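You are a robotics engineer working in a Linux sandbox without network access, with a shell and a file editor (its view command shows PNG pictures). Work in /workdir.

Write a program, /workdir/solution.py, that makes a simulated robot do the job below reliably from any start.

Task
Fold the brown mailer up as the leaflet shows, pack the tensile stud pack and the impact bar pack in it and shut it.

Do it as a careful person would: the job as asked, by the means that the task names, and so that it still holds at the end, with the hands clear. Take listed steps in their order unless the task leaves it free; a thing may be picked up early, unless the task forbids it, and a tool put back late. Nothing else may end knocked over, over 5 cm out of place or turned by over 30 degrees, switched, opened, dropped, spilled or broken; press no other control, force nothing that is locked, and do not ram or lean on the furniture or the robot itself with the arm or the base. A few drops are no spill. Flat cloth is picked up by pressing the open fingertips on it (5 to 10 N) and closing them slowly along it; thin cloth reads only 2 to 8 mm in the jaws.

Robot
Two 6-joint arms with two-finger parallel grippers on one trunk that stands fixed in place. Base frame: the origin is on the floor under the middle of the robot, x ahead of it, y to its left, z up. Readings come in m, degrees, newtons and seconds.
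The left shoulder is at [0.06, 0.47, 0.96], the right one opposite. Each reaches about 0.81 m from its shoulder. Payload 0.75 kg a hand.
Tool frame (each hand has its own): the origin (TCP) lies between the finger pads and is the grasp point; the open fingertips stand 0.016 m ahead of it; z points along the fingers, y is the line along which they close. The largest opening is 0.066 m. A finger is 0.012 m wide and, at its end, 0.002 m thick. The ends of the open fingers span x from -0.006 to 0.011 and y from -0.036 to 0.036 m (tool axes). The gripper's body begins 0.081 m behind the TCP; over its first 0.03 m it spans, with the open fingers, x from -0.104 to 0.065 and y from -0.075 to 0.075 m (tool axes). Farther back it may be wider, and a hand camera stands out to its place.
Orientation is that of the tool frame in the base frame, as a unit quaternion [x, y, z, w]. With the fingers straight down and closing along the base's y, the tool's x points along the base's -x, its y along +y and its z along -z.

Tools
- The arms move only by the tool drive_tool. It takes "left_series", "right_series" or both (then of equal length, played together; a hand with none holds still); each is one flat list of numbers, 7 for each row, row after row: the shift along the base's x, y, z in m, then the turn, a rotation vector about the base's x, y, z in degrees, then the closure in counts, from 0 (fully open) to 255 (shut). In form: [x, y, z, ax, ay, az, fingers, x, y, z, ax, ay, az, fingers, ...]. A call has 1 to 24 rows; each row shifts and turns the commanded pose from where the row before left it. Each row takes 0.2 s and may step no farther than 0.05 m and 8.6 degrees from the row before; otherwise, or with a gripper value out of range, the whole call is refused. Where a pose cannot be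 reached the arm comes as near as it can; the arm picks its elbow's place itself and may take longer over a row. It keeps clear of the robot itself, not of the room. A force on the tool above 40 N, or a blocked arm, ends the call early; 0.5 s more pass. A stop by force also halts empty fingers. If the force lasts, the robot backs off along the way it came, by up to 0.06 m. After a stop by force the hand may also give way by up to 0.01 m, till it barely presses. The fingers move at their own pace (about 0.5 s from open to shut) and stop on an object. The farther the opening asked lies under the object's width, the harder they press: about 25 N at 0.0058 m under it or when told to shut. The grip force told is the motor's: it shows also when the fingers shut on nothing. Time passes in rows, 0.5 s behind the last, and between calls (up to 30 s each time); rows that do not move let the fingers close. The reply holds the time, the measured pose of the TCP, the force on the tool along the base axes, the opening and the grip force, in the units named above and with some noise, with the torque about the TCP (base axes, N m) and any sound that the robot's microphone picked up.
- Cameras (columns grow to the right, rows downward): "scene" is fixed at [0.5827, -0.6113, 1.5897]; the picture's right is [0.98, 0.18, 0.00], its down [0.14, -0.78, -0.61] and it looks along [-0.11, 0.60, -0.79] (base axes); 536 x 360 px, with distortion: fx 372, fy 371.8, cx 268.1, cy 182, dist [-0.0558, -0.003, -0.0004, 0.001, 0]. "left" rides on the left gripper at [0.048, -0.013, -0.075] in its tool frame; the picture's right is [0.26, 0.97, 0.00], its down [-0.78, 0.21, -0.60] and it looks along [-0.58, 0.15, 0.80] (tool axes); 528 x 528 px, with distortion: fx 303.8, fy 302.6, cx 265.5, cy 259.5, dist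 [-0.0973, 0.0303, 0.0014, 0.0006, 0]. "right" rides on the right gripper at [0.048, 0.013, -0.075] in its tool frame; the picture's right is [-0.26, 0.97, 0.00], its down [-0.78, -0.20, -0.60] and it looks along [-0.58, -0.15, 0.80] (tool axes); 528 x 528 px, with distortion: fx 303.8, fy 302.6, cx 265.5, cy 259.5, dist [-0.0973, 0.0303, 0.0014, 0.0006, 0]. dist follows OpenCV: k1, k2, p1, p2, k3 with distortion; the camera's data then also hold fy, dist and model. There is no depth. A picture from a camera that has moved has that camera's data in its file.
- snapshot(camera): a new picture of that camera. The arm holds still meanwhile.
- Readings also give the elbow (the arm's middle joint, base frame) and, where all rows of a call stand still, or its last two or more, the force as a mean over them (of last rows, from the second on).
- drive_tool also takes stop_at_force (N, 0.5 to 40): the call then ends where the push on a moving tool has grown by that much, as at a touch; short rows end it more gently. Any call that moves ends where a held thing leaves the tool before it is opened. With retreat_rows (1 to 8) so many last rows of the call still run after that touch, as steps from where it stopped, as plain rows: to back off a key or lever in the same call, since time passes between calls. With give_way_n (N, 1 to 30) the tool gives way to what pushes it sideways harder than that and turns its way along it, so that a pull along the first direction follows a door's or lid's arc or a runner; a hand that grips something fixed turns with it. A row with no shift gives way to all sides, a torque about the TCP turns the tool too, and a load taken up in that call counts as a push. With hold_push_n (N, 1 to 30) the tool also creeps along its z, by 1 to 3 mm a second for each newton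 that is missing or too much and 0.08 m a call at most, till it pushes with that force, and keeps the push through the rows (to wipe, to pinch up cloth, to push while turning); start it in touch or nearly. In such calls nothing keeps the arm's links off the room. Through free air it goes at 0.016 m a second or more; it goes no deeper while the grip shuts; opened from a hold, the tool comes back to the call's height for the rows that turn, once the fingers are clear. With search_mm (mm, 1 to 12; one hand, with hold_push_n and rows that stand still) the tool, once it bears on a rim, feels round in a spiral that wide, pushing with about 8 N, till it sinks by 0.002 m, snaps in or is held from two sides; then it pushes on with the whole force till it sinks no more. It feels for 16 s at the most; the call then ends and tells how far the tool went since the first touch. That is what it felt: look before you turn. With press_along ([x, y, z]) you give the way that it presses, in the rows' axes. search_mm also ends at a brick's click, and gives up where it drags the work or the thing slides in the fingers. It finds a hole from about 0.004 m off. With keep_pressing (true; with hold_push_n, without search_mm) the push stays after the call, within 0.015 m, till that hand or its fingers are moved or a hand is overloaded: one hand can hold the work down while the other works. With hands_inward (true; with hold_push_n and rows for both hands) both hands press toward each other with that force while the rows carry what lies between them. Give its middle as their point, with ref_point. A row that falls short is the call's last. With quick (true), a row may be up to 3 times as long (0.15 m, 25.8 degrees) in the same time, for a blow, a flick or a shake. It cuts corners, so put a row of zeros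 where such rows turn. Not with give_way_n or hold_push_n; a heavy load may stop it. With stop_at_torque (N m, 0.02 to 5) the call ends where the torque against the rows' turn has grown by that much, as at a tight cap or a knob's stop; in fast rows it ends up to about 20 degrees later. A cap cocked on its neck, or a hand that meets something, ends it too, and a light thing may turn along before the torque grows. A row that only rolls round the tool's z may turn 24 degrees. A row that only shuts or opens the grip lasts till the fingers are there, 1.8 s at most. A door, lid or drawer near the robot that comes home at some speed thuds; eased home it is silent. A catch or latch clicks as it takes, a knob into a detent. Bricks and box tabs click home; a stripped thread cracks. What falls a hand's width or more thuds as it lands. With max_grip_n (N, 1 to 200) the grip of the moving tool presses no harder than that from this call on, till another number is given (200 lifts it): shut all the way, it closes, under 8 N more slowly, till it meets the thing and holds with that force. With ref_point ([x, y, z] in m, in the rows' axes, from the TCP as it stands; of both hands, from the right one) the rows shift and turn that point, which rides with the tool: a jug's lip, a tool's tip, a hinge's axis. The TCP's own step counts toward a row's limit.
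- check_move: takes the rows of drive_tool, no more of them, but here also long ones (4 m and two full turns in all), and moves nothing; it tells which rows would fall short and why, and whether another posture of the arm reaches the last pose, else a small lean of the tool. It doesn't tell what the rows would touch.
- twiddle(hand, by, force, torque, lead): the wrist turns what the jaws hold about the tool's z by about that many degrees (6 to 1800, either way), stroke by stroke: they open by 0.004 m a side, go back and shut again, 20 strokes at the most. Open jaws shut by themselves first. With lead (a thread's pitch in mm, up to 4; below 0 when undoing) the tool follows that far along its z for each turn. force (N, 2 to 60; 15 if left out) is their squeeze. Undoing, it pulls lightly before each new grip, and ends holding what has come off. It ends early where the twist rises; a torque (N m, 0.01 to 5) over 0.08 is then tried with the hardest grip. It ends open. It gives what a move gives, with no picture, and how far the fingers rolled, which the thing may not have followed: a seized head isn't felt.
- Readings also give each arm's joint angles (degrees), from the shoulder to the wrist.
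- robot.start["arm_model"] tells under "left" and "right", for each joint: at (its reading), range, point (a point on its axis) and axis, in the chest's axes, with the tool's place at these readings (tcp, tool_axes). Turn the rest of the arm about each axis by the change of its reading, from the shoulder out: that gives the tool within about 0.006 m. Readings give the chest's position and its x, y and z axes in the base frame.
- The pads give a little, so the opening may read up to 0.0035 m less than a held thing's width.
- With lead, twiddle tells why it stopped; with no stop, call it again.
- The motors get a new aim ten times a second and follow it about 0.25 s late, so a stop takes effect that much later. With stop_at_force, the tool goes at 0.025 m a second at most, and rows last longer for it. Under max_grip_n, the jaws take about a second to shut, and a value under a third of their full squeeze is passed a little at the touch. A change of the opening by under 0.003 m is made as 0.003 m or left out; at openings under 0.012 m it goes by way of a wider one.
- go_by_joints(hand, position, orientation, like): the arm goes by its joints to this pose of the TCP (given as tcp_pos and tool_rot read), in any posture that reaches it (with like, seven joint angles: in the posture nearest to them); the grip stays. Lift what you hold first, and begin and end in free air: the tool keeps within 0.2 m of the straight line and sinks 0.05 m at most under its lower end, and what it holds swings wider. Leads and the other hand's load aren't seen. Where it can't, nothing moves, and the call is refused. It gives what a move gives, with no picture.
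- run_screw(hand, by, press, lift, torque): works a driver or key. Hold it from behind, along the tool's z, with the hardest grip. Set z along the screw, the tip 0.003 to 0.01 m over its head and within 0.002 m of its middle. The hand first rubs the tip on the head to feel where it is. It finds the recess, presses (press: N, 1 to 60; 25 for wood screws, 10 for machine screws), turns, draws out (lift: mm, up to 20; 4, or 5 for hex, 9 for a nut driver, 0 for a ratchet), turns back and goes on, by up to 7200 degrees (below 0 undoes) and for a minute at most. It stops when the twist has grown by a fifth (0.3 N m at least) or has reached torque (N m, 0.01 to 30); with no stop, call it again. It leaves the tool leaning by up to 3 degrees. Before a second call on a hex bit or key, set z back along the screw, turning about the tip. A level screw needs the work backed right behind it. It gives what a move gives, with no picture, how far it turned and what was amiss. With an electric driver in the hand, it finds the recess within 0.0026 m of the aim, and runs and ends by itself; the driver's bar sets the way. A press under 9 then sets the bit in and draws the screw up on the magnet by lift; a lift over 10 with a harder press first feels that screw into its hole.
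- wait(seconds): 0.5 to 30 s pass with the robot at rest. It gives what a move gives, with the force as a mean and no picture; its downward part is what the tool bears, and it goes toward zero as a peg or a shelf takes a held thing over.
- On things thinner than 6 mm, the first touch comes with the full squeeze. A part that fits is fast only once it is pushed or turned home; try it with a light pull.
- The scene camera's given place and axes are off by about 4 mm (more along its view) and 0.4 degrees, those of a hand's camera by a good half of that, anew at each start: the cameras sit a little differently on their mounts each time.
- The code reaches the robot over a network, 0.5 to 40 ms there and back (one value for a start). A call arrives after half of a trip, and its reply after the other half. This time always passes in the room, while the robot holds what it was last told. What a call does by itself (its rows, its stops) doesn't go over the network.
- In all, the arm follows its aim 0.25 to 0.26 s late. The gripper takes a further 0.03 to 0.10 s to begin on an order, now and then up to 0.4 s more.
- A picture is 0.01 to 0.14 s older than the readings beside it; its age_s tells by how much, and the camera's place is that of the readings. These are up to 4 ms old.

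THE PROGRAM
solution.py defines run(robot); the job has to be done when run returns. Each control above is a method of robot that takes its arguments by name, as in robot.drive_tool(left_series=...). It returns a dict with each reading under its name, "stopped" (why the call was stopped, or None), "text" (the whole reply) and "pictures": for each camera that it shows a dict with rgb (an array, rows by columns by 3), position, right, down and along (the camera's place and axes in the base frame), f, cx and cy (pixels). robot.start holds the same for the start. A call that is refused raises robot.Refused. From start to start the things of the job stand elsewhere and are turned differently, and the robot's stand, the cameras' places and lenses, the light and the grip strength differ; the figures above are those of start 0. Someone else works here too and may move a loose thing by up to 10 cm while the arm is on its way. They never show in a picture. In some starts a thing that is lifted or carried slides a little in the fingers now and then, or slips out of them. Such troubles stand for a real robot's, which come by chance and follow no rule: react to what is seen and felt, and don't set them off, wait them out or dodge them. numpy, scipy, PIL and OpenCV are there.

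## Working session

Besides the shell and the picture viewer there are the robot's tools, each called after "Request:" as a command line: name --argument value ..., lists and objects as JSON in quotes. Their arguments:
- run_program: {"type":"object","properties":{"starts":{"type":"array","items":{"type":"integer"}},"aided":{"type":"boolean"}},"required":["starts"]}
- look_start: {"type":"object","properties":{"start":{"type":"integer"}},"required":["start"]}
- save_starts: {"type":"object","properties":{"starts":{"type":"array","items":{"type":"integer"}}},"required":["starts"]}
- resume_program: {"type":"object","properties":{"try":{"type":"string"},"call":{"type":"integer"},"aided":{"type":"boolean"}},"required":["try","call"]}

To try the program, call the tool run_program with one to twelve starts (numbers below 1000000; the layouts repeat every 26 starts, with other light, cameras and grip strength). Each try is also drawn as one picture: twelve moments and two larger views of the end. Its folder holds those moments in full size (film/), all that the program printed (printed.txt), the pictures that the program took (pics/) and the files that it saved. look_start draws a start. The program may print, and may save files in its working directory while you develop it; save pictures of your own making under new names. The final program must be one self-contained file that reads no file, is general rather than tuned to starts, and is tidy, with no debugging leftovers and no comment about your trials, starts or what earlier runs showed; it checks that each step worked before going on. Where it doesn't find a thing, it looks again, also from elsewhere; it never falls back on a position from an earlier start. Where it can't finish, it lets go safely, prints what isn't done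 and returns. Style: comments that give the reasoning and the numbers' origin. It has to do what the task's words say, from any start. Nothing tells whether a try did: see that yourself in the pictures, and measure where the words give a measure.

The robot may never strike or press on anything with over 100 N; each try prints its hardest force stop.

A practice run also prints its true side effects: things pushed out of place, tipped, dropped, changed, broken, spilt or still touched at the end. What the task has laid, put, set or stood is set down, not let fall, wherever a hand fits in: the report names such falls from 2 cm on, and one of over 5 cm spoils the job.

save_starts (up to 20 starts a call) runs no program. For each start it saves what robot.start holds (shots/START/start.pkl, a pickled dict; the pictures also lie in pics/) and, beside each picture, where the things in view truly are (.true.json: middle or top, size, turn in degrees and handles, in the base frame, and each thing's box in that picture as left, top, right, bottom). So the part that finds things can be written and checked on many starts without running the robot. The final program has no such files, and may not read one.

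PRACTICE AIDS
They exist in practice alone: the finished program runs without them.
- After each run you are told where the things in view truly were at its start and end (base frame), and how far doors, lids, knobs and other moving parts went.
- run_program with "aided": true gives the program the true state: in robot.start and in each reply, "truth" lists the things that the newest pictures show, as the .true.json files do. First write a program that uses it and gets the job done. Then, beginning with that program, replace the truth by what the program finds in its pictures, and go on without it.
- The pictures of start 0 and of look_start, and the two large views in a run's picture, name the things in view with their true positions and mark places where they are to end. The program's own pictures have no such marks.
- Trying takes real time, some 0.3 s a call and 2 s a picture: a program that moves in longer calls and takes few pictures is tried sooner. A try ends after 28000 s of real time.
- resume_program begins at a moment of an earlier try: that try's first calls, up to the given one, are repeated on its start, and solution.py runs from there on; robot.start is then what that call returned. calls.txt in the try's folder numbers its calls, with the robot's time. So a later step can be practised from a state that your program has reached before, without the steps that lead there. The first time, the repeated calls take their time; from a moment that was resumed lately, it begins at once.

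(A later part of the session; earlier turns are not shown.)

```bash
cd /workdir && cat dev/ops.py
```

```text
V=lambda *a:np.array(a,float); O=np.zeros(3); I4=np.eye(4)
def face(ang,name,u,v,off=THICK/2):
    """point on a panel's outer face, and the direction that folds it; u,v are the flat blank's coordinates"""
    T=panel_poses(I4,ang)[name]; return ap(T,[u,v,-off]),T[:3,2]
def low_corner(R,y):
    C=np.array([(x,y,16.) for x in(0,9.5)]); z=C@R[2]; return C[z<z.min()+.3].mean(0)
SIDES=[(d,f) for d in range(-45,46,9) for f in(1,-1)]; SIDECOST=np.array([(d/30)**2 for d,f in SIDES])
def jaws(p,out,lean,w,face=.5,low=False,**k):
    """jaws along out; face>0: the outer finger's pad, face<0: the inner finger's back"""
    R=[tilted(out,lean,d,f) for d,f in SIDES]; y=[f*np.sign(face)*(w/2+abs(face)) for d,f in SIDES]
    return At(p,R,w,[low_corner(r,v) if low else (4.5,v,16) for r,v in zip(R,y)],cost=SIDECOST,**k)
def volume(b,h,W): return swept(b.A[h],[(w.T,w.w) for w in W])
def ear_way(b,name,top=152,r=43):
    sx=1 if name[-1]=='R' else -1; sy=1 if name[0]=='b' else -1; f0=b.ang[name]
    def at(t,gap=0,**k):
        ang={name:t}; p,n=face({**b.ang,**ang},name,sx*(94.9+r),sy*(61.5+np.interp(t,(40,100),(20,26))))
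        return At(p-n*gap,n=n,ang=ang,f=n*1.4*(gap==0),cost=(over(ANY[:,:,2]@n,.2,1)/.25)**2*(t<75 and gap==0)+(over(ANY[:,:,2]@n,-.1,1)/.08)**2*(gap>0),**k)
    g=14+.3*max(-f0,0); return [at(f0,g,back=60),at(f0,g,back=25),at(f0,g)]+[at(t,touch=(name,)) for t in np.r_[np.linspace(f0+12,top-6,8),top]]
def pinch_way(b,name,G,states,away,back=(65,35),w=36,between=()):
    """the hand rides on a panel through these hinge states; G holds the grasps (point, direction, cost) in the flat blank"""
    R=np.array([frame((*z,0),EZ*f) for p,z,c in G for f in(1,-1)]); P=np.repeat([(*p,0) for p,z,c in G],2,0); C=np.repeat([c for p,z,c in G],2)
    def at(ang,d=O,**k): T=panel_poses(I4,{**b.ang,**ang})[name]; return At(ap(T,P)+d,T[:3,:3]@R,ang=ang,cost=C/len(states),skip=(name,),touch=between,B=ang.get('B'),**k)
    return [at(states[0],back=d,w=w) for d in(*back,0)]+[at(a,w=0) for a in states]+[at(states[-1],V(*e),back=d,w=14) for d,e in away]
def wing_way(b,k,l0,end=48):
    sx=1 if k=='R' else -1; w0=b.ang['wing'+k]
    G=[((sx*(87+r),120.6+u),(-sx*np.sin(np.radians(g)),-np.cos(np.radians(g))),((g-12)/15)**2+((r-32)/5)**2) for r,u in((28,83),(33,81),(38,79)) for g in range(0,50,5)]
    S=[(l0,w0),((l0-2)/2,w0),(-2,w0),(-2,15),(-2,30),(-1,45),(0,60),(0,75),(2,93),(14,93),(26,92),(38,91),(end,91)]
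    return pinch_way(b,'wing'+k,G,[dict(lid=l,wingL=t,wingR=t) for l,t in S],((0,O),(28,O),(32,(sx*35,0,10)),(32,(sx*45,0,60))))
def lid_way(b,x,u,angles,f=3,gap=12):
    def at(t,g=0,**k):
        ang={'lid':t}; p,n=face({**b.ang,**ang},'lid',x,120.6+u); return At(p-n*g,n=n,ang=ang,f=n*f*(g==0),cost=(1+ANY[:,:,2]@-n)*6,**k)
    return [at(angles[0],gap,back=50),at(angles[0],gap)]+[at(t,touch=('lid','tuck')) for t in angles]
def backstop_way(b,x=-5):
    """shut fingers behind the back wall: their flank overhangs its upper edge"""
    R=ANY[ANY[:,2,2]<-np.cos(np.radians(46))]; C=R@(CORNERS-TIP).T; D=R@np.array([(u,v,-1) for u in(-.42,.27) for v in(-.39,.39)]).T; z=40
    y=np.minimum(C[:,1],C[:,1]+D[:,1]*(59-z-C[:,2])/np.maximum(D[:,2],.2)).min(1); p=np.c_[x+0*y,62.9-y,z+0*y]
    return [At(p+d,R,cost=((y+10)/5)**2,touch=t) for d,t in(((0,14,60),()),((0,12,0),()),((0,-2.5,0),('back','lid')))]
def tuck_way(b,k,top=92):
    sx=1 if k=='R' else -1; l0=b.ang['lid']; t0=b.ang['tuck']; l1=l0 if l0<56 else 36
    G=[((sx*67,240.1+r),(-sx*np.cos(np.radians(g)),-np.sin(np.radians(g))),((r-27)/5)**2+(g/20)**2) for r in(23,27,31) for g in range(-15,36,5)]
    return pinch_way(b,'tuck',G,[dict(lid=l,tuck=t) for l,t in np.linspace((l0,t0),(l1,top),7)]+[dict(lid=l,tuck=t) for l,t in(((l1+min(l0,50))/2,top-18),(min(l0,50+6*(l0<56)),top-36))],((0,O),(28,O),(45,(0,0,10)),(45,(0,-10,60))),w=22)
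def corner_way(b,sx,d=28,w=42,x=0):
    """open jaws across the lid's front corner: one finger on the tuck, one over the lid"""
    l0,t0=b.ang['lid'],b.ang['tuck']; S=[(a,f) for a in range(0,41,5) for f in(1,-1)]
    def at(l,t,g,off=0,**k):
        ang=dict(lid=l,tuck=t); A={**b.ang,**ang}; p,n=face(A,'tuck',x,240.1+d,1.4+off); q,m=face(A,'lid',x,240.1,1.4+g); h=(p-q)@m; y=(-h*m+np.sqrt(w*w-h*h)*np.cross(EX,m)*-1*-1*np.sign(np.cross(EX,m)[1]))/w
        z=np.cross(EX,y); z*=np.sign(z@m); R=[frame(z-sx*EX*np.tan(np.radians(a)),y*f) for a,f in S]
        pt=[(4.5 if a==0 else 9.5*(r[:,0]@z>0),-f*w/2,16) for r,(a,f) in zip(R,S)]
        return At(p,R,w,pt,ang=ang,cost=[(a/25)**2 for a,f in S],f=(n*np.interp(t-t0,[0,45],[0,4])+m*np.interp(l-l0,[3,15],[0,3]))*(off==0),skip=('lid','tuck'),**k)
    return [at(l0,t0,10,8,back=50),at(l0,t0,10,8)]+[at(l0+dl,t,g) for dl,t,g in((0,t0+10,8),(1,(t0+104)/2+5,6),(2,104,4),(2,118,2))]+[at(max(l,l0+3),t,0) for l,t in((58,119),(62,119),(66,117),(70,112),(73,108),(74,105))]
def hold_way(b,spots,lean=45,f=20,**k):
    tilt=np.degrees(np.arccos(-ANY[:,2,2])); i=tilt<lean+1
    R=np.tile(ANY[i],(len(spots),1,1)); p=np.repeat([(x,y,1.4) for x,y,*_ in spots],i.sum(),0); c=np.concatenate([(tilt[i]/30)**2+sum(s[2:]) for s in spots])
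    return [At(p,R,n=-EZ,cost=c,back=z,f=-EZ*f*(z==0),**k) for z in(70,30,0)]
class Edge:
    """a free edge of the flat blank: its point e, outward direction, the hinge that it turns about, the lift's angle and forces"""
    def __init__(s,e,out,c,axis,top,fn,ft,names,fade=((25,50),(1,.6))): s.insist=names==('front',) and top<45; s.fade=fade; s.e=V(*e,-1.4); s.out=out; s.c=V(*c,-1.4); s.axis=axis; s.top=top; s.fn=fn; s.ft=ft; s.names=names
    def X(s,t,shift=O): return about(s.c+shift,s.axis*t)
LID=('back','lid','tuck','wingL','wingR')
def back_edge(ft=6.2,top=39): return Edge((-112,224.8),hor(109.6),(0,66),EX,top,1.8,ft,LID,((28,39),(1,.9)))
def front_edge(x,top=51): return Edge((x,-120.4),-EY,(0,-61.5),-EX,top,3.4,10,('front',))
def side_edge(k):
    sx=1 if k=='R' else -1; return Edge((sx*221.7,0),sx*EX,(sx*157.4,0),-sx*EY,51,2.2,9,('outer'+k,'top'+k,'inner'+k))
def pry_way(E):
    J=lambda p,**k:jaws(p,E.out,8,66,1,True,skip=E.names,**k)
    return [J(E.e+E.out*9+EZ*70),J(E.e+E.out*9+EZ*9),J(E.e+E.out*9),J(ap(E.X(E.top),E.e))]
OVER=((139,6),(144,9))
def press_force(t,f,out,down): return unit(arc(O,1-down,t+90,out)-down*EZ)*f
def front_way(b,x,t0):
    c=V(x,-61.5,0); out=-EY; e=arc(c,58.9,t0,out,off=1.4); p=V(x,e[1]-6,max(e[2]-9,2)); J=lambda p,l,w,t,**k:jaws(p,out,l,w,.5,True,ang={'front':t},skip=('front',),**k)
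    S=[J(p+EZ*70,14,62,t0),J(p,14,62,t0)]
    for t,l,w,m,d in((t0+5,15,62,9,0),(35,17,60,9,0),(50,20,56,9,0),(65,20,50,10,.2),(80,20,44,11,.5),(95,20,36,12.5,.6),(110,20,28,14,.6),(122,18,20,15,.6),(133,15,14,15.5,.5)):
        t=max(t,t0+5)
        S.append(J(arc(c-EX*max(t-80,0)/7,58.9,t,out,off=1.4)-arc(O,m,max(90-l,t),out),l,w,t,f=arc(O,np.interp(t,[30,110],[3.6,5.2]),max(t,40)+90,out)-arc(O,5*d,t,out)-EX*2*d))
    S+=[J(arc(c-EX*8,44,t,out,off=1.4),14,14,t,f=press_force(t,f,out,.5)) for t,f in OVER]
    for k in S: k.cost=((np.degrees(np.arcsin(-k.R[:,0,2]))-32)/30)**2
    return S
def wing_edge(back,lid):
    """the far edge of the left wing and its level outward direction"""
    E=back_edge(); return ap(panel_poses(I4,dict(back=back,lid=lid))['wingL'],E.e),unit(E.out*(np.cos(np.radians(back+lid)),1,0))
def heave_way(b0,l0,lean=38):
    def J(t,d,m,off=O,**k):
        e,out=wing_edge(t,l0+d); th=t+l0+d; l=lean-np.interp(th,(55,100),(0,15))
        return jaws(e-arc(O,m,max(90-l,th),out)+off,out,l,66,.5,True,ang=dict(back=t,lid=l0+d),touch=('wingL',),**k)
    e,out=wing_edge(b0,l0); m=min(14,e[2]+.5); top=min(84,94-l0); S=[J(b0,0,m,out*9+EZ*70),J(b0,0,m,out*9),J(b0,0,m,-out*1.5)]
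    for t in np.linspace(b0+6,top,8):
        d=min(t-b0,10); th=t+l0+d; S.append(J(t,d,np.interp(th,(15,45,85),(m,max(m-2,9),15)),f=arc(O,d*.15,th+90,EY)))
    return S
def back_way(b,ang):
    x=-35; c=V(x,61.5,0); b0,l0=ang['back'],ang['lid']
    J=lambda p,l,t,d,o=EY,**k:jaws(p,o,l,0,-2,True,ang={'back':t,'lid':l0+d},touch=LID,**k)
    def edge(t,d,off=O,**k):
        e,out=wing_edge(t,l0+d); th=t+l0+d; l=np.interp(th,[30,60,95],[24,26,35]); return J(e-arc(O,17,max(110-l,th),out)+off,l,t,d,out,**k)
    S=[edge(b0,0,EY*10+EZ*70),edge(b0,0,EY*10)]; top=max(78-l0,b0+4)
    for u in(.25,.5,.75,1): t=b0+(top-b0)*u; S.append(edge(t,9*u,f=arc(O,1.5*u,t+l0+100,EY)))
    for t,l in(((top+88)/2,43),(88,45)):
        d=min(6,102-t-l0); S.append(J(ap(panel_poses(I4,dict(back=t,lid=l0+d))['lid'],(x-30,120.6+(41 if t==88 else 60),-1.4)),l,t,d,f=-EY*2.5))
    S+=[J(arc(c,49,t,EY,off=1.4),l,t,d-l0,f=arc(O,f,t+90,EY)) for t,l,d,f in((92,45,0,4.5),(105,45,0,5),(120,44,-5,6.5),(132,42,-22,9))]
    S+=[J(arc(c,49,t,EY,off=1.4),42,t,104-t-l0,f=press_force(t,f+3,EY,.5)) for t,f in OVER]
    return S+[jaws(c+p,EY,l,0,-2,True,skip=LID) for p,l in(((0,-25,45),42),((0,5,52),45),((-20,30,110),40),((-60,30,190),30))]
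HULL=np.array([c[:3]+c[3:]*u for c in BOXES for u in np.ndindex(5,5,5) for u in[np.array(u)/2-1] if (abs(u)==1).sum()>1],np.float32)
def lid_stop(at):
    """how well the hand stops the lid while the back wall goes over"""
    P=HULL@np.swapaxes(at.R,1,2).astype(np.float32)+(at.T[:,None,:3,3]-arc((0,61.5,0),59.1,144,EY)).astype(np.float32); d=np.hypot(P[...,1],P[...,2]); a=np.degrees(np.arctan2(P[...,2],P[...,1])); x=abs(P[...,0])
    wide=np.where((x<np.where(d<120,145,92))&(d<185),a,150).min(1); a=np.where((x<80)&(d<165),a,150); i=a.argmin(1); k=np.arange(len(i)); a=a[k,i]
    return ((a-104)/5)**2+(over(d[k,i],100,999)/10)**2+(over(a-wide,0,3)/2)**2
class Side:
    """one double side wall as a chain of three hinges"""
    def __init__(s,k): s.k=k; s.sx=1 if k=='R' else -1; s.out=s.sx*EX; s.names=('outer'+k,'top'+k,'inner'+k); s.C=s.out*98.3; s.rolled=dict(zip(s.names,(90.,81.,99.))); s.sprung=dict(zip(s.names,(50.,55.,48.)))
    def at(s,o,t,i,d,off=1.4): return arc(s.C+arc(O,59.1,o,s.out)+arc(O,6.7,o+t,s.out),d,o+t+i,s.out,off=off)
    def tip(s,o,t,i,lean,m): return s.at(o,t,i,57.6)-arc(O,m,max(110-lean,o+t+i),s.out)
    def J(s,p,l,w,face=-2,**k): return jaws(p,s.out,l,w,face,skip=s.names+('fear'+s.k,'bear'+s.k),**k)
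    def lift(s,ang):
        o0,t0,i0=[ang[n] for n in s.names]; out=s.out; p=s.tip(o0,t0,i0,35,15); p[2]=max(p[2],1); S=[s.J(p+out*8+EZ*70,35,0),s.J(p+out*8,35,0),s.J(p,35,0,f=-out*1.5)]
        for o,l,m in((12,38,15),(27,42,16),(45,44,18),(60,42,20),(75,38,22),(90,34,24)):
            S.append(s.J(s.tip(o,t0+8,i0+8,l,m),l,0,f=arc(O,1.4,o+t0+i0+106,out)))
        return S
    def roll(s,ang):
        o0,t0,i0=[ang[n] for n in s.names]; out=s.out; p=s.tip(o0,t0,i0,38,38)+arc(O,15,o0+t0+i0-90,out); S=[s.J(p+arc(O,70,62,out),38,0),s.J(p,38,0)]; i=i0+12
        for o,l,w in((o0+8,38,0),((o0+96)/2,36,0),(88,34,10)): o=min(o,max(o0+8,190-t0-i0)); S.append(s.J(s.tip(o,t0+6,i0+6,l,39),l,w,f=arc(O,2,o+t0+i0+125,out)))
        for t,l,w in((18,32,18),(35,28,26),(55,24,34),(72,20,38)):
            t=min(max(t,t0+6),118-i); S.append(s.J(s.at(92,t,i,18),l,w,f=arc(O,4.5,92+t+i+90+max(60-t,0)/2,out)))
        return S+s.descent()
    def descent(s): return [s.J(s.out*x+EZ*z,l,36,-.1,f=-EZ*f) for x,z,l,f in((72,46,14,4),(69,35,8,3),(67,23,3,2),(66,12,0,0))]
    def reroll(s,ang):
        o0=ang[s.names[0]]; out=s.out; at=lambda o,gap=0:arc(s.C,50,o,out,off=1.4+gap); S=[s.J(at(o0,7)+arc(O,70,56,out),38,54,.5),s.J(at(o0,7),38,54,.5)]
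        return S+[s.J(at(max(o,o0+5)),l,w,.5,f=arc(O,f,o+90,out)) for o,l,w,f in((62,36,52,1.5),(76,28,46,2),(91,20,36,3))]+s.descent()
def brace_way(sx,states):
    """open fingers laid across the sloping corners of both ears of one side, for these angles of the front and back wall, heights above them and forces"""
    out=sx*EX; S=[(l,f) for l in(48,54,60) for f in(1,-1)]; R=np.array([frame(-out*np.sin(np.radians(l))-EZ*np.cos(np.radians(l)),EY*f) for l,f in S])
    pt=[(14.3,0,0) if r[2,0]<0 else (-7.2,0,0) for r in R]; N=('fear'+'LR'[sx>0],'bear'+'LR'[sx>0])
    def at(front,back,up,f):
        a,c=[arc(out*94.9+EY*sy*61.5,48.8,t,sy*EY,off=-44) for sy,t in((-1,front),(1,back))]; d=c-a
        return At((a+c)/2+EZ*up,rot(EX*np.degrees(np.arctan2(d[2],d[1])))@R,min(66,np.linalg.norm(d)-16),pt,cost=[(l-54)**2/36 for l,_ in S],skip=N,f=-EZ*f)
    return [at(*s) for s in states]
def brace(b,o,s,goal=87.3):
    walls=lambda:V(b.ang['front'],b.ang['back']); sx=-1 if o.h=='left' else 1; t=walls()
    W=o.plan(brace_way(sx,[(*t,70,0),(*t,9,0),(*t,0,4),(*t,0,10),(goal,goal,0,10)]),'brace',same=True); o.arrive(W[:2]); o.follow(W[2:4],v=12,hold=2); o.names=('front','back','fearL','bearL'); o.say('on',True)
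    for k in range(4):
        s.look(move=False,loose=dict(front=3.,back=3.)); t=walls(); log('   walls',t.round(1),b.true and (b.true['front'],b.true['back']))
        if abs(t-goal).max()<1.5: break
        n=int(abs(t-goal).max()/3)+1; S=[Way(b,a,W[0].i) for a in brace_way(sx,[(*(t+(goal-t)*u),0,10) for u in np.linspace(0,1,n+1)])]; X=inv(S[0].T)@o.a.goal; dw=o.a.width-S[0].w
        o.go(*[(w.T@X,w.f,np.clip(w.w+dw,0,66)) for w in S[1:]],v=12,hold=3,free=False); b.ang.update(front=goal,back=goal); o.say('braced',True)
class Hand:
    def __init__(s,b,h): s.b=b; s.h=h; s.a=b.A[h]; s.names=()
    def T(s,p,R=None): R=s.R if R is None else R; return s.b.B0@pose(R,np.asarray(p,float)-R@s.a.pt)
    @property
    def p(s): return s.b.tip(s.h)
    @property
    def R(s): return (inv(s.b.B0)@s.a.goal)[:3,:3]
    @property
    def aim(s): return ap(inv(s.b.B0)@s.a.goal,s.a.pt)
    @property
    def F(s): return s.b.B0[:3,:3].T@s.a.force
    @property
    def other(s): return Hand(s.b,OTHER[s.h])
    def go(s,*W,**k): return s.b.go(**{s.h:list(W)},**k)
    def to(s,p,f=None,w=None,v=40,free=False,**k): return s.go((s.T(p),f,w),v=v,free=free,**k)
    def say(s,t,snap=False):
        if snap: s.b.snap('scene')
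        s.b.say(t+f' w={s.a.w:.0f}',*s.names,hands=[s.h])
    def plan(s,S,tag='',**k): return plan(s.b,s.h,S,tag,**k)
    def follow(s,W,v=50,w=30,free=False,loaded=True,**k):
        s.a.pt=W[-1].pt; return s.go(*[(x.T,x.f*loaded,x.w) for x in W],v=v,w=w,free=free,**k)
    def arrive(s,W):
        s.a.pt=W[0].pt; travel(s.b,s.h,W[0].T,W[0].w)
        if len(W)>1: s.follow(W[1:],80,free=True); s.b.settle(s.h)
    def trace(s,W,fmax=10,gain=.8,v=40,w=25,tag='',snap=(),x=O):
        """the load that the model lacks is learnt from the joints' deflection"""
        for i,k in enumerate(W):
            t=k.f+x; t=t*min(1,fmax/(np.linalg.norm(t)+1e-9)); s.a.pt=k.pt
            s.go((k.T,t,k.w),v=v,w=w,free=False); x=t-k.f+gain*(s.F-t)
            if tag: s.say(f'{tag}{i}',i in snap)
        return x
    def leave(s,d=None):
        if s.b.holder and s.b.holder[0]==s.h: s.b.holder=None
        d=-70*s.R[:,2] if d is None else V(*d); goal=s.T(s.aim+d)
        s.go((s.T(s.aim),O,None),s.T(s.aim+unit(d)*15),goal,v=80)
    def home(s): home(s.b,s.h)
    def look(s,**k): look(s.b,[s.h],**k)
    def hold(s,spots,avoid,f=16,extra=(),cost=None,**k):
        S=hold_way(s.b,spots,f=f,**k); o=s.other.a
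        if cost: S[-1].cost=S[-1].cost+cost(S[-1])
        s.press(s.plan(S,'hold',avoid=np.vstack([avoid,swept(o,[(o.goal,o.width)])]),extra=extra,same=True),f)
    def press(s,W,f):
        f*=s.b.ease**.5; s.arrive(W[:2]); glance(s.b,OTHER[s.h]); p=W[-1].p; s.to(p+EZ*6,free=True,v=60); s.b.settle(s.h); s.to(p,v=25); s.to(p,f=-EZ*f,hold=1); s.b.holder=(s.h,f); s.say('hold')
    def dwell(s,t=20): s.b.take(s.b.r.wait(seconds=t))
    def pry(s,W,E):
        """friction lift: open jaws, the outer finger's pad on the edge"""
        E=copy.copy(E); E.ft*=s.b.ease; s.arrive(W[:2]); out=E.out; s.to(E.e+out*9-EZ,f=-EZ*4,v=15,hold=1); s.say('landed')
        if s.p[2]<-4.6: s.to(E.e+out*9+EZ,f=O,v=20); s.to(E.e+out*1.5+EZ,v=20,hold=1); s.to(E.e+out*1.5-EZ,f=-EZ*3,v=15,hold=1); s.say('again')
        s.to(E.e*[1,1,0]+EZ*s.p[2]-out*1.5,f=-out*E.ft-EZ*3,v=15,hold=1)
        for _ in range(3):
            if -s.F@out>E.ft*.6: break
            s.to(s.p-out*2,v=15,hold=1)
        s.say('push'); p=s.p; s.go(*[(s.T(p+EZ*z),-out*E.ft+EZ*f,None) for z,f in((0,-2),(0,-1),(0,0),(.4,.4),(.8,.8))],hold=1,free=False); s.say('eased'); p=s.p*[1,1,0]+p*EZ; X=lambda t:E.X(t,p-E.e)
        s.go(*[(s.T(ap(X(t),p)),X(t)[:3,:3]@(-out*E.ft*np.interp(t,*E.fade)+EZ*E.fn*min(1,t/14)),None) for t in np.linspace(E.top/13,E.top,6)],v=45,free=False); s.say('pry')
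        short=np.degrees(np.linalg.norm(s.aim-s.p)/np.linalg.norm((E.e-E.c)@np.cross(np.eye(3),E.axis)))
        if E.insist and short>4: t=E.top+short; s.go((s.T(ap(X(t),p)),X(t)[:3,:3]@(-out*E.ft*np.interp(t,*E.fade)+EZ*E.fn*1.2),None),v=45,free=False); s.say('more')
        s.go(*[(s.T(ap(X(t),p+out*d)),O,None) for d,t in((3,E.top-5),(12,E.top*.6))],v=25,free=False); s.leave((0,0,60))
    def overfold(s,W,name,c,out,r,goal,f):
        """pushes a wall over in steps, each aimed from where the fingertip has got to, and lets the crease set"""
        def angle(): d=s.p-c; return np.degrees(np.arctan2(d[2],d@out))-.7
        t=angle(); force=lambda t,f:press_force(t,f,out,np.interp(t,(108,135),(0,.45)))
        for k in range(20):
            s.say(f'over {t:.1f} f {f:.0f}')
            if t>goal-2.5: break
            u=min(t+(10 if t<125 else 6),goal); k=min(W,key=lambda k:abs(k.ang[name]-u)); s.a.pt=k.pt; s.go((s.T(arc(c,r,u+.7,out),k.R),force(u,f),k.w),v=25,hold=1,free=False); t0,t=t,angle()
            if f>=21 and t<t0+1: break
            f=min(21,f+np.clip((u-t)*.5,.5,4))
        s.to(s.p,f=force(t,f*.85)); s.dwell(25); s.say(f'held {angle():.1f}')
def pinch(b,h,force=14):
    a=b.A[h]; a.pinching=True; b.grip(h,255,6,max_grip_n=force)
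    for _ in range(3):
        if a.squeeze>force*.4: break
        log('  pinch',round(a.w),a.squeeze); b.grip(h,255,3)
def release(b,h,w=14): b.grip(h,cnt(w),3,max_grip_n=200); b.A[h].pinching=False
def attempt(op,*a,**k):
    try: op(*a,**k); return True
    except (Stop,RuntimeError): log('  attempt',*where()); return False
def until(done,op,tries):
    for _ in range(tries):
        if done(): return
        op()
    need(done())
def heave(b,s):
    W=s.plan(heave_way(b.ang['back'],b.ang['lid']),'heave'); s.arrive(W[:2]); ease=0.
    for i,k in enumerate(W[2:]):
        th=k.ang['back']+k.ang['lid']; radial=arc(O,1,th,EY); s.a.pt=k.pt; s.go((s.T(k.p+radial*ease*np.interp(th,(60,90),(1,0)),k.R),k.f,k.w),v=50,free=False); s.say(f'heave {th:.0f} {ease:.1f}')
        ease+=max((s.p-s.aim)@radial-1.5,0)*.8
    b.ang['back']=36; s.follow(W[-2:-7:-1],v=70,loaded=False); s.leave((0,12,60)); s.look(back=(0,60),lid=(-6,50))
def raise_back(b):
    s=Hand(b,'left'); s.names=('back','lid','bearL'); E=back_edge(); lifted=lambda:wing_edge(b.ang['back'],b.ang['lid'])[0][2]>6
    P=s.plan(pry_way(E),'pry',avoid=(),same=True); H=s.plan(heave_way(6,0),'heave',avoid=()); W=s.plan(back_way(b,dict(back=38,lid=0)),'back',avoid=())
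    s.other.hold([(-20+dx,y,abs(dx)/30+(y+40)/25) for dx in(0,30,60) for y in(-48,-32,-16)],volume(b,s.h,P+H+W[:-4]),20,cost=lid_stop,lean=54)
    forces=iter((4,4.7,5.4,6.2))
    def pry(): s.pry(P,back_edge(6.2,20)); s.say('first',True); s.pry(P,back_edge(next(forces))); b.ang.update(back=5,lid=-1); s.look(back=(0,12,1),lid=(-4,20,1))
    until(lifted,pry,4); b.mark('pried'); until(lambda:b.ang['back']>18,lambda:heave(b,s),2); W=s.plan(back_way(b,b.ang),'back')
    s.arrive(W[:2]); s.follow(W[2:6],v=60); s.say('up'); s.follow(W[6:8],v=70); s.say('in'); s.follow(W[8:10],v=70); s.say('wall'); s.follow(W[10:11],v=30); s.overfold(W[10:-4],'back',V(W[-5].p[0],61.5,0),EY,49,146,5)
    b.ang.update(back=83,lid=-12); s.follow(W[-4:-2],v=60); s.follow(W[-2:],v=100,free=True); s.other.leave(); look(b,back=(0,100),lid=(-40,70),bearL=(-20,4),bearR=(-20,4))
def front_plans(b,ways,offsets,ys,same,extra=()):
    """the best of these ways for the right hand, together with a holder as nearly in line with it as there is room"""
    options=[]
    for x,S in ways:
        W=plan(b,'right',S,avoid=(),same=same,strict=False); c=b.last
        if options and c>min(o[0] for o in options): continue
        H=plan(b,'left',hold_way(b,[(x-dx,y,(dx/35)**2) for dx in offsets for y in ys if abs(x-dx)<90]),avoid=volume(b,'right',W),same=True,strict=False,extra=extra); options.append((c+b.last,x,W,H))
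    return min(options,key=lambda o:o[0])
def front_pry(b):
    y={x:ap(inv(b.mat)@b.B0,(x,-120,0))[1] for x in(75,40,-40,-75)}
    ways=[(x,pry_way(front_edge(x))) for x in y]
    for x,S in ways: S[0].cost=S[0].cost*(1 if y[x]<-216 else 8)+25*(y[x]>=-216)
    return front_plans(b,ways,(0,20,40),(-20,10,40),True)
def front_sweep(b,t0): return front_plans(b,[(x,front_way(b,x,t0)) for x in(78,55,32)],(25,42,60,80),(12,28),False,[card(b.B0,{**b.ang,'front':t},('front','fearL')) for t in(60,78,96,114,132,150)])
def loosen_front(b):
    s=Hand(b,'right'); s.names=('front','fearR'); o=s.other; top=51 if plate_gap(pose_row(b.B0),'front')[0]>5 else 36
    c,x,P,H=front_pry(b); log('front pry',round(c),x,H[-1].p.round(),'mat y',ap(inv(b.mat)@b.B0,[x,-120,0])[1].round(),top); need(c<100); o.press(H,20)
    def pry(): s.pry(P,front_edge(x,top)); b.ang['front']=top*.4; s.look(front=(0,30,1))
    until(lambda:b.ang['front']>7,pry,3); o.leave(); look(b)
def raise_front(b):
    s=Hand(b,'right'); s.names=('front','fearR'); o=s.other
    c,x,W,H=front_sweep(b,b.ang['front']); log('front sweep',round(c),x,H[-1].p.round()); need(c<150); o.press(H,22)
    s.arrive(W[:2]); s.follow(W[2:7]); s.say('up'); s.follow(W[7:-2],v=35); s.follow(W[-2:-1],v=25); s.overfold(W[-4:],'front',V(x-8,-61.5,0),-EY,44,145,8)
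    b.ang['front']=85; s.follow(W[-3:-9:-1],loaded=False); s.leave((0,-10,70)); o.leave(); look(b,front=(10,104),fearL=(-24,4),fearR=(-24,4))
def fold_ears(b,k):
    s=Hand(b,'right' if k=='R' else 'left'); sx=1 if k=='R' else -1; N=[n for n in('bear'+k,'fear'+k) if b.ang[n]<75]; W=[]; a0=dict(b.ang)
    for n in N: W+=s.plan(ear_way(b,n),n,avoid=()); b.ang[n]=90
    b.ang=a0; s.other.hold([(-sx*x,0,(x-30)/30) for x in(30,50,70)],volume(b,s.h,W),12)
    for n in N:
        wall=PANELS[n]['parent']; s.names=(n,wall); W=s.plan(ear_way(b,n),n); s.arrive(W[:3]); s.follow(W[3:-3],v=60); s.trace(W[-3:],fmax=4,tag=n); s.dwell()
        b.ang[n]=88; s.follow(W[-2:-7:-1],v=70,loaded=False); s.leave(); ranges={wall:(60,94),n:(-20,110,3)}
        if n==N[-1]: s.other.leave(); look(b,**ranges)
        else: s.look(**ranges)
def roll_side(b,k):
    s=Hand(b,'right' if k=='R' else 'left'); D=Side(k); o=s.other; out=D.out; s.names=D.names+('front','back'); E=side_edge(k); outer,top,inner=D.names; first=not b.latched
    if not first or b.ang[outer]<28:
        P=s.plan(pry_way(E),'pry',same=True,avoid=()); W=s.plan(D.lift(dict(zip(D.names,(0,2,16)))),'lift',avoid=())
        if not first: W+=s.plan(D.roll(dict(zip(D.names,(42,3,18)))),'roll',avoid=())
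        o.hold([(-D.sx*x,0,x/30) for x in(0,25,50,65)],volume(b,s.h,P+W),18)
    def pry(): s.pry(P,E); b.ang.update({top:2,inner:14}); s.look(**{inner:(-2,34)})
    def lift():
        W=s.plan(D.lift(b.ang),'lift'); s.arrive(W[:2]); s.follow(W[2:],v=50); s.say('lift'); b.ang[outer]=42; s.follow(W[-2:-6:-1],loaded=False,v=60); s.leave((30*D.sx,0,60)); s.look(focus=('front','back')*first,**{outer:(0,60),inner:(0,40)})
    until(lambda:D.at(*[b.ang[n] for n in D.names],57.6)[2]>8,pry,5); until(lambda:b.ang[outer]>=28,lift,2)
    if first:
        if b.holder: o.leave()
        brace(b,o,s)
    W=s.plan((D.reroll if b.ang[top]+b.ang[inner]>70 else D.roll)(b.ang),'roll'); s.arrive(W[:2]); s.follow(W[2:-5],v=35,w=15); s.say('top'); s.follow(W[-5:-4],v=25,w=15)
    if not first: attempt(o.leave)
    s.follow(W[-4:],v=25,w=15); s.say('down')
    b.ang.update(D.rolled); squeeze_side(b,s,D,first)
def squeeze_side(b,s,D,braced=False):
    o=s.other; b.holder=None; s.a.pt=TIP
    if braced: attempt(o.to,o.p+EZ*4,f=O,v=20)
    b.grip(s.h,cnt(4.5),3); s.say('shut')
    for k in range(4):
        b.grip(s.h,cnt(15),2); s.to((*s.p[:2],18),v=30)
        if k==3 or clicked(b): break
        b.grip(s.h,cnt(8),3); s.to((*s.p[:2],3),v=15,hold=1); s.say('slid')
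    s.to(s.aim+EZ*6,w=34); s.say('open'); s.leave((0,0,60)); braced and o.leave((0,0,40)); look(b,slack=18,either=(D.rolled,D.sprung),back=(70,94),front=(70,94))
def clicked(b): return b.clicks>=2*len(b.latched)+2
def latch_side(b,k):
    s=Hand(b,'right' if k=='R' else 'left'); D=Side(k); s.names=D.names+('front','back')
    if b.ang[D.names[0]]<80: roll_side(b,k)
    else:
        W=s.plan([D.J(D.out*95+EZ*z,0,38,0.) for z in(95,60,13)],'squeeze',same=True); s.arrive(W[:2]); glance(b,OTHER[s.h]); s.follow(W[2:],v=30); squeeze_side(b,s,D)
    need(b.ang[D.names[0]]>80)
    if not clicked(b):
        for y,f in((0,12),(-30,15),(30,15)):
            R=ANY[ANY[:,2,2]<-.85]; p=D.out*94+EY*y+EZ*60.5; W=s.plan([At(p,R,n=-EZ,back=z,cost=(1+R[:,2,2])*60+R[:,1,0]**2*2,touch=NAMES[1:]*(z==0)) for z in(45,8,0)],'strip',same=True)
            s.arrive(W[:2]); s.follow(W[2:],v=15); s.to(W[2].p,f=-EZ*f,hold=3); s.say('press'); s.leave((0,0,30))
            if clicked(b): break
        look(b,either=(D.rolled,)+(D.sprung,)*(not clicked(b)),back=(70,94),front=(70,94),lid=(-40,10))
    b.presses+=1
    if clicked(b) or b.presses>2: b.latched.add(k); b.clicks=2*len(b.latched); b.presses=0; b.ang.update({'fear'+k:90.,'bear'+k:90.})
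def shift(b,target,n=13):
    B=b.B0; H={h:Hand(b,h) for h in HANDS}; k=int(max(np.linalg.norm(ap(target,(x,0,0))-ap(B,(x,0,0))) for x in(-128,128))/25)+1
    Bs=[interp(B,target,u) for u in np.linspace(0,1,k+1)]; W={}; avoid=()
    for h,sx in(('left',-1),('right',1)):
        spots=[(sx*x,y,abs(x-128)/30+abs(y)/40) for x in(30,70,128,185) for y in(-30,0,30)]; at=lambda X,i:hold_way(b,spots,f=n,B=X)[i]
        W[h]=plan(b,h,[at(B,0),at(B,2),at(Bs[k//2],2),at(target,2),at(target,0)],'shift',avoid=avoid,same=True); avoid=swept(b.A[h],[(w.T,0) for w in W[h][:2]])
    G={}; P={}
    for h,s in H.items():
        s.arrive(W[h][:1]); h=='left' and glance(b,'right'); P[h]=p=W[h][1].p; s.to(p+EZ*6,free=True,v=70); b.settle(h); s.to(p,v=25); s.to(p,f=(0,0,-n),hold=1); G[h]=inv(B)@s.T((*p[:2],s.p[2]))
    x={h:np.zeros(3) for h in H}
    for X0,X in zip(Bs,Bs[1:]):
        W={}
        for h,s in H.items():
            d=B[:3,:3].T@(ap(X,P[h])-ap(X0,P[h])); f=.35*n*d/max(np.linalg.norm(d),4)+x[h]-EZ*n
            W[h]=[(interp(X0,X,.15)@G[h],f,None),(X@G[h],f,None)]
        b.go(**W,v=40,free=False)
        for h,s in H.items(): x[h]=np.clip(x[h]+.5*(s.F-B[:3,:3].T@s.a.f)*[1,1,0],-2,2)
    b.say('shift')
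    for h,s in H.items(): s.a.qd=s.a.q.copy()
    b.go(**{h:[(s.a.goal,(0,0,-n),None),(s.a.goal,(0,0,0),None),s.a.goal@pose(p=[0,0,-15]),s.a.goal@pose(p=[0,0,-70])] for h,s in H.items()},v=80)
    b.B0=target; look(b,slack=30); D=inv(target)@b.B0; log('shifted',D[:2,3],rv(D[:3,:3])[2])
def move_way(b,target):
    """the mailer is taken by its front wall once that stands, else by its lid"""
    states=[dict(B=pose(p=EZ*z)@interp(b.B0,target,u)) for u,z in((0,0),(0,2.5),(.33,2.5),(.67,2.5),(1,2.5),(1,0))]; away=((0,O),(35,O),(70,O))
    if b.ang['front']>65: return pinch_way(b,'front',[((x,-99),(np.sin(np.radians(g)),np.cos(np.radians(g))),(g/30)**2+abs(x)/60) for x in(-55,-28,28,55) for g in range(-50,51,10)],states,away)
    return pinch_way(b,'lid',[((sx*60,226),(-sx*np.sin(np.radians(g)),-np.cos(np.radians(g))),(g/40)**2) for sx in(-1,1) for g in range(-20,81,10)],states,away,(100,60),between=('tuck','wingL','wingR'))
def plan_move(b,target):
    options=[]
    for u in(1,.66,.4):
        for h in HANDS: X=interp(b.B0,target,u); W=plan(b,h,move_way(b,X),same=True,strict=False,avoid=()); options.append((b.last+40*(1-u),h,W,X,b.low))
        if min(o[0] for o in options)<25: break
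    return min(options,key=lambda o:o[0])
def move_box(b,target):
    c,h,W,X,low=plan_move(b,target); log('move',h,round(c),low,X[:2,3].round(),round(yaw_of(X))); need(c<150); s=Hand(b,h); travel(b,OTHER[h],PARK[OTHER[h]])
    s.arrive(W[:2]); glance(b,h); s.follow(W[2:3],80,free=True); b.settle(h); pinch(b,h); s.say('pinched'); s.follow(W[3:9],v=70,w=20,free=True,hold=1); b.B0=X; s.say('moved')
    release(b,h); s.follow(W[10:],v=80,free=True); look(b,slack=20); D=inv(X)@b.B0; log('moved',D[:2,3],rv(D[:3,:3])[2])
def surroundings(b,mat,board):
    b.mat=mat; b.board=board
    b.things={'leaflet':(mat@pose(rot([-25,0,0]),[0,216,0])@pose(p=[0,50,148]),V(300,50,150)),'board':(board@pose(p=-EZ*9),V(75,100,5))}
def need(c):
    if not c: raise Stop()
def where():
    import traceback; return [l.strip().split(', ',1)[-1] for l in traceback.format_exc().split('\n') if ', line' in l or 'Error' in l][1:]
def run(robot):
    try: main(robot)
    except Exception: log('STOPPED',*where())
```

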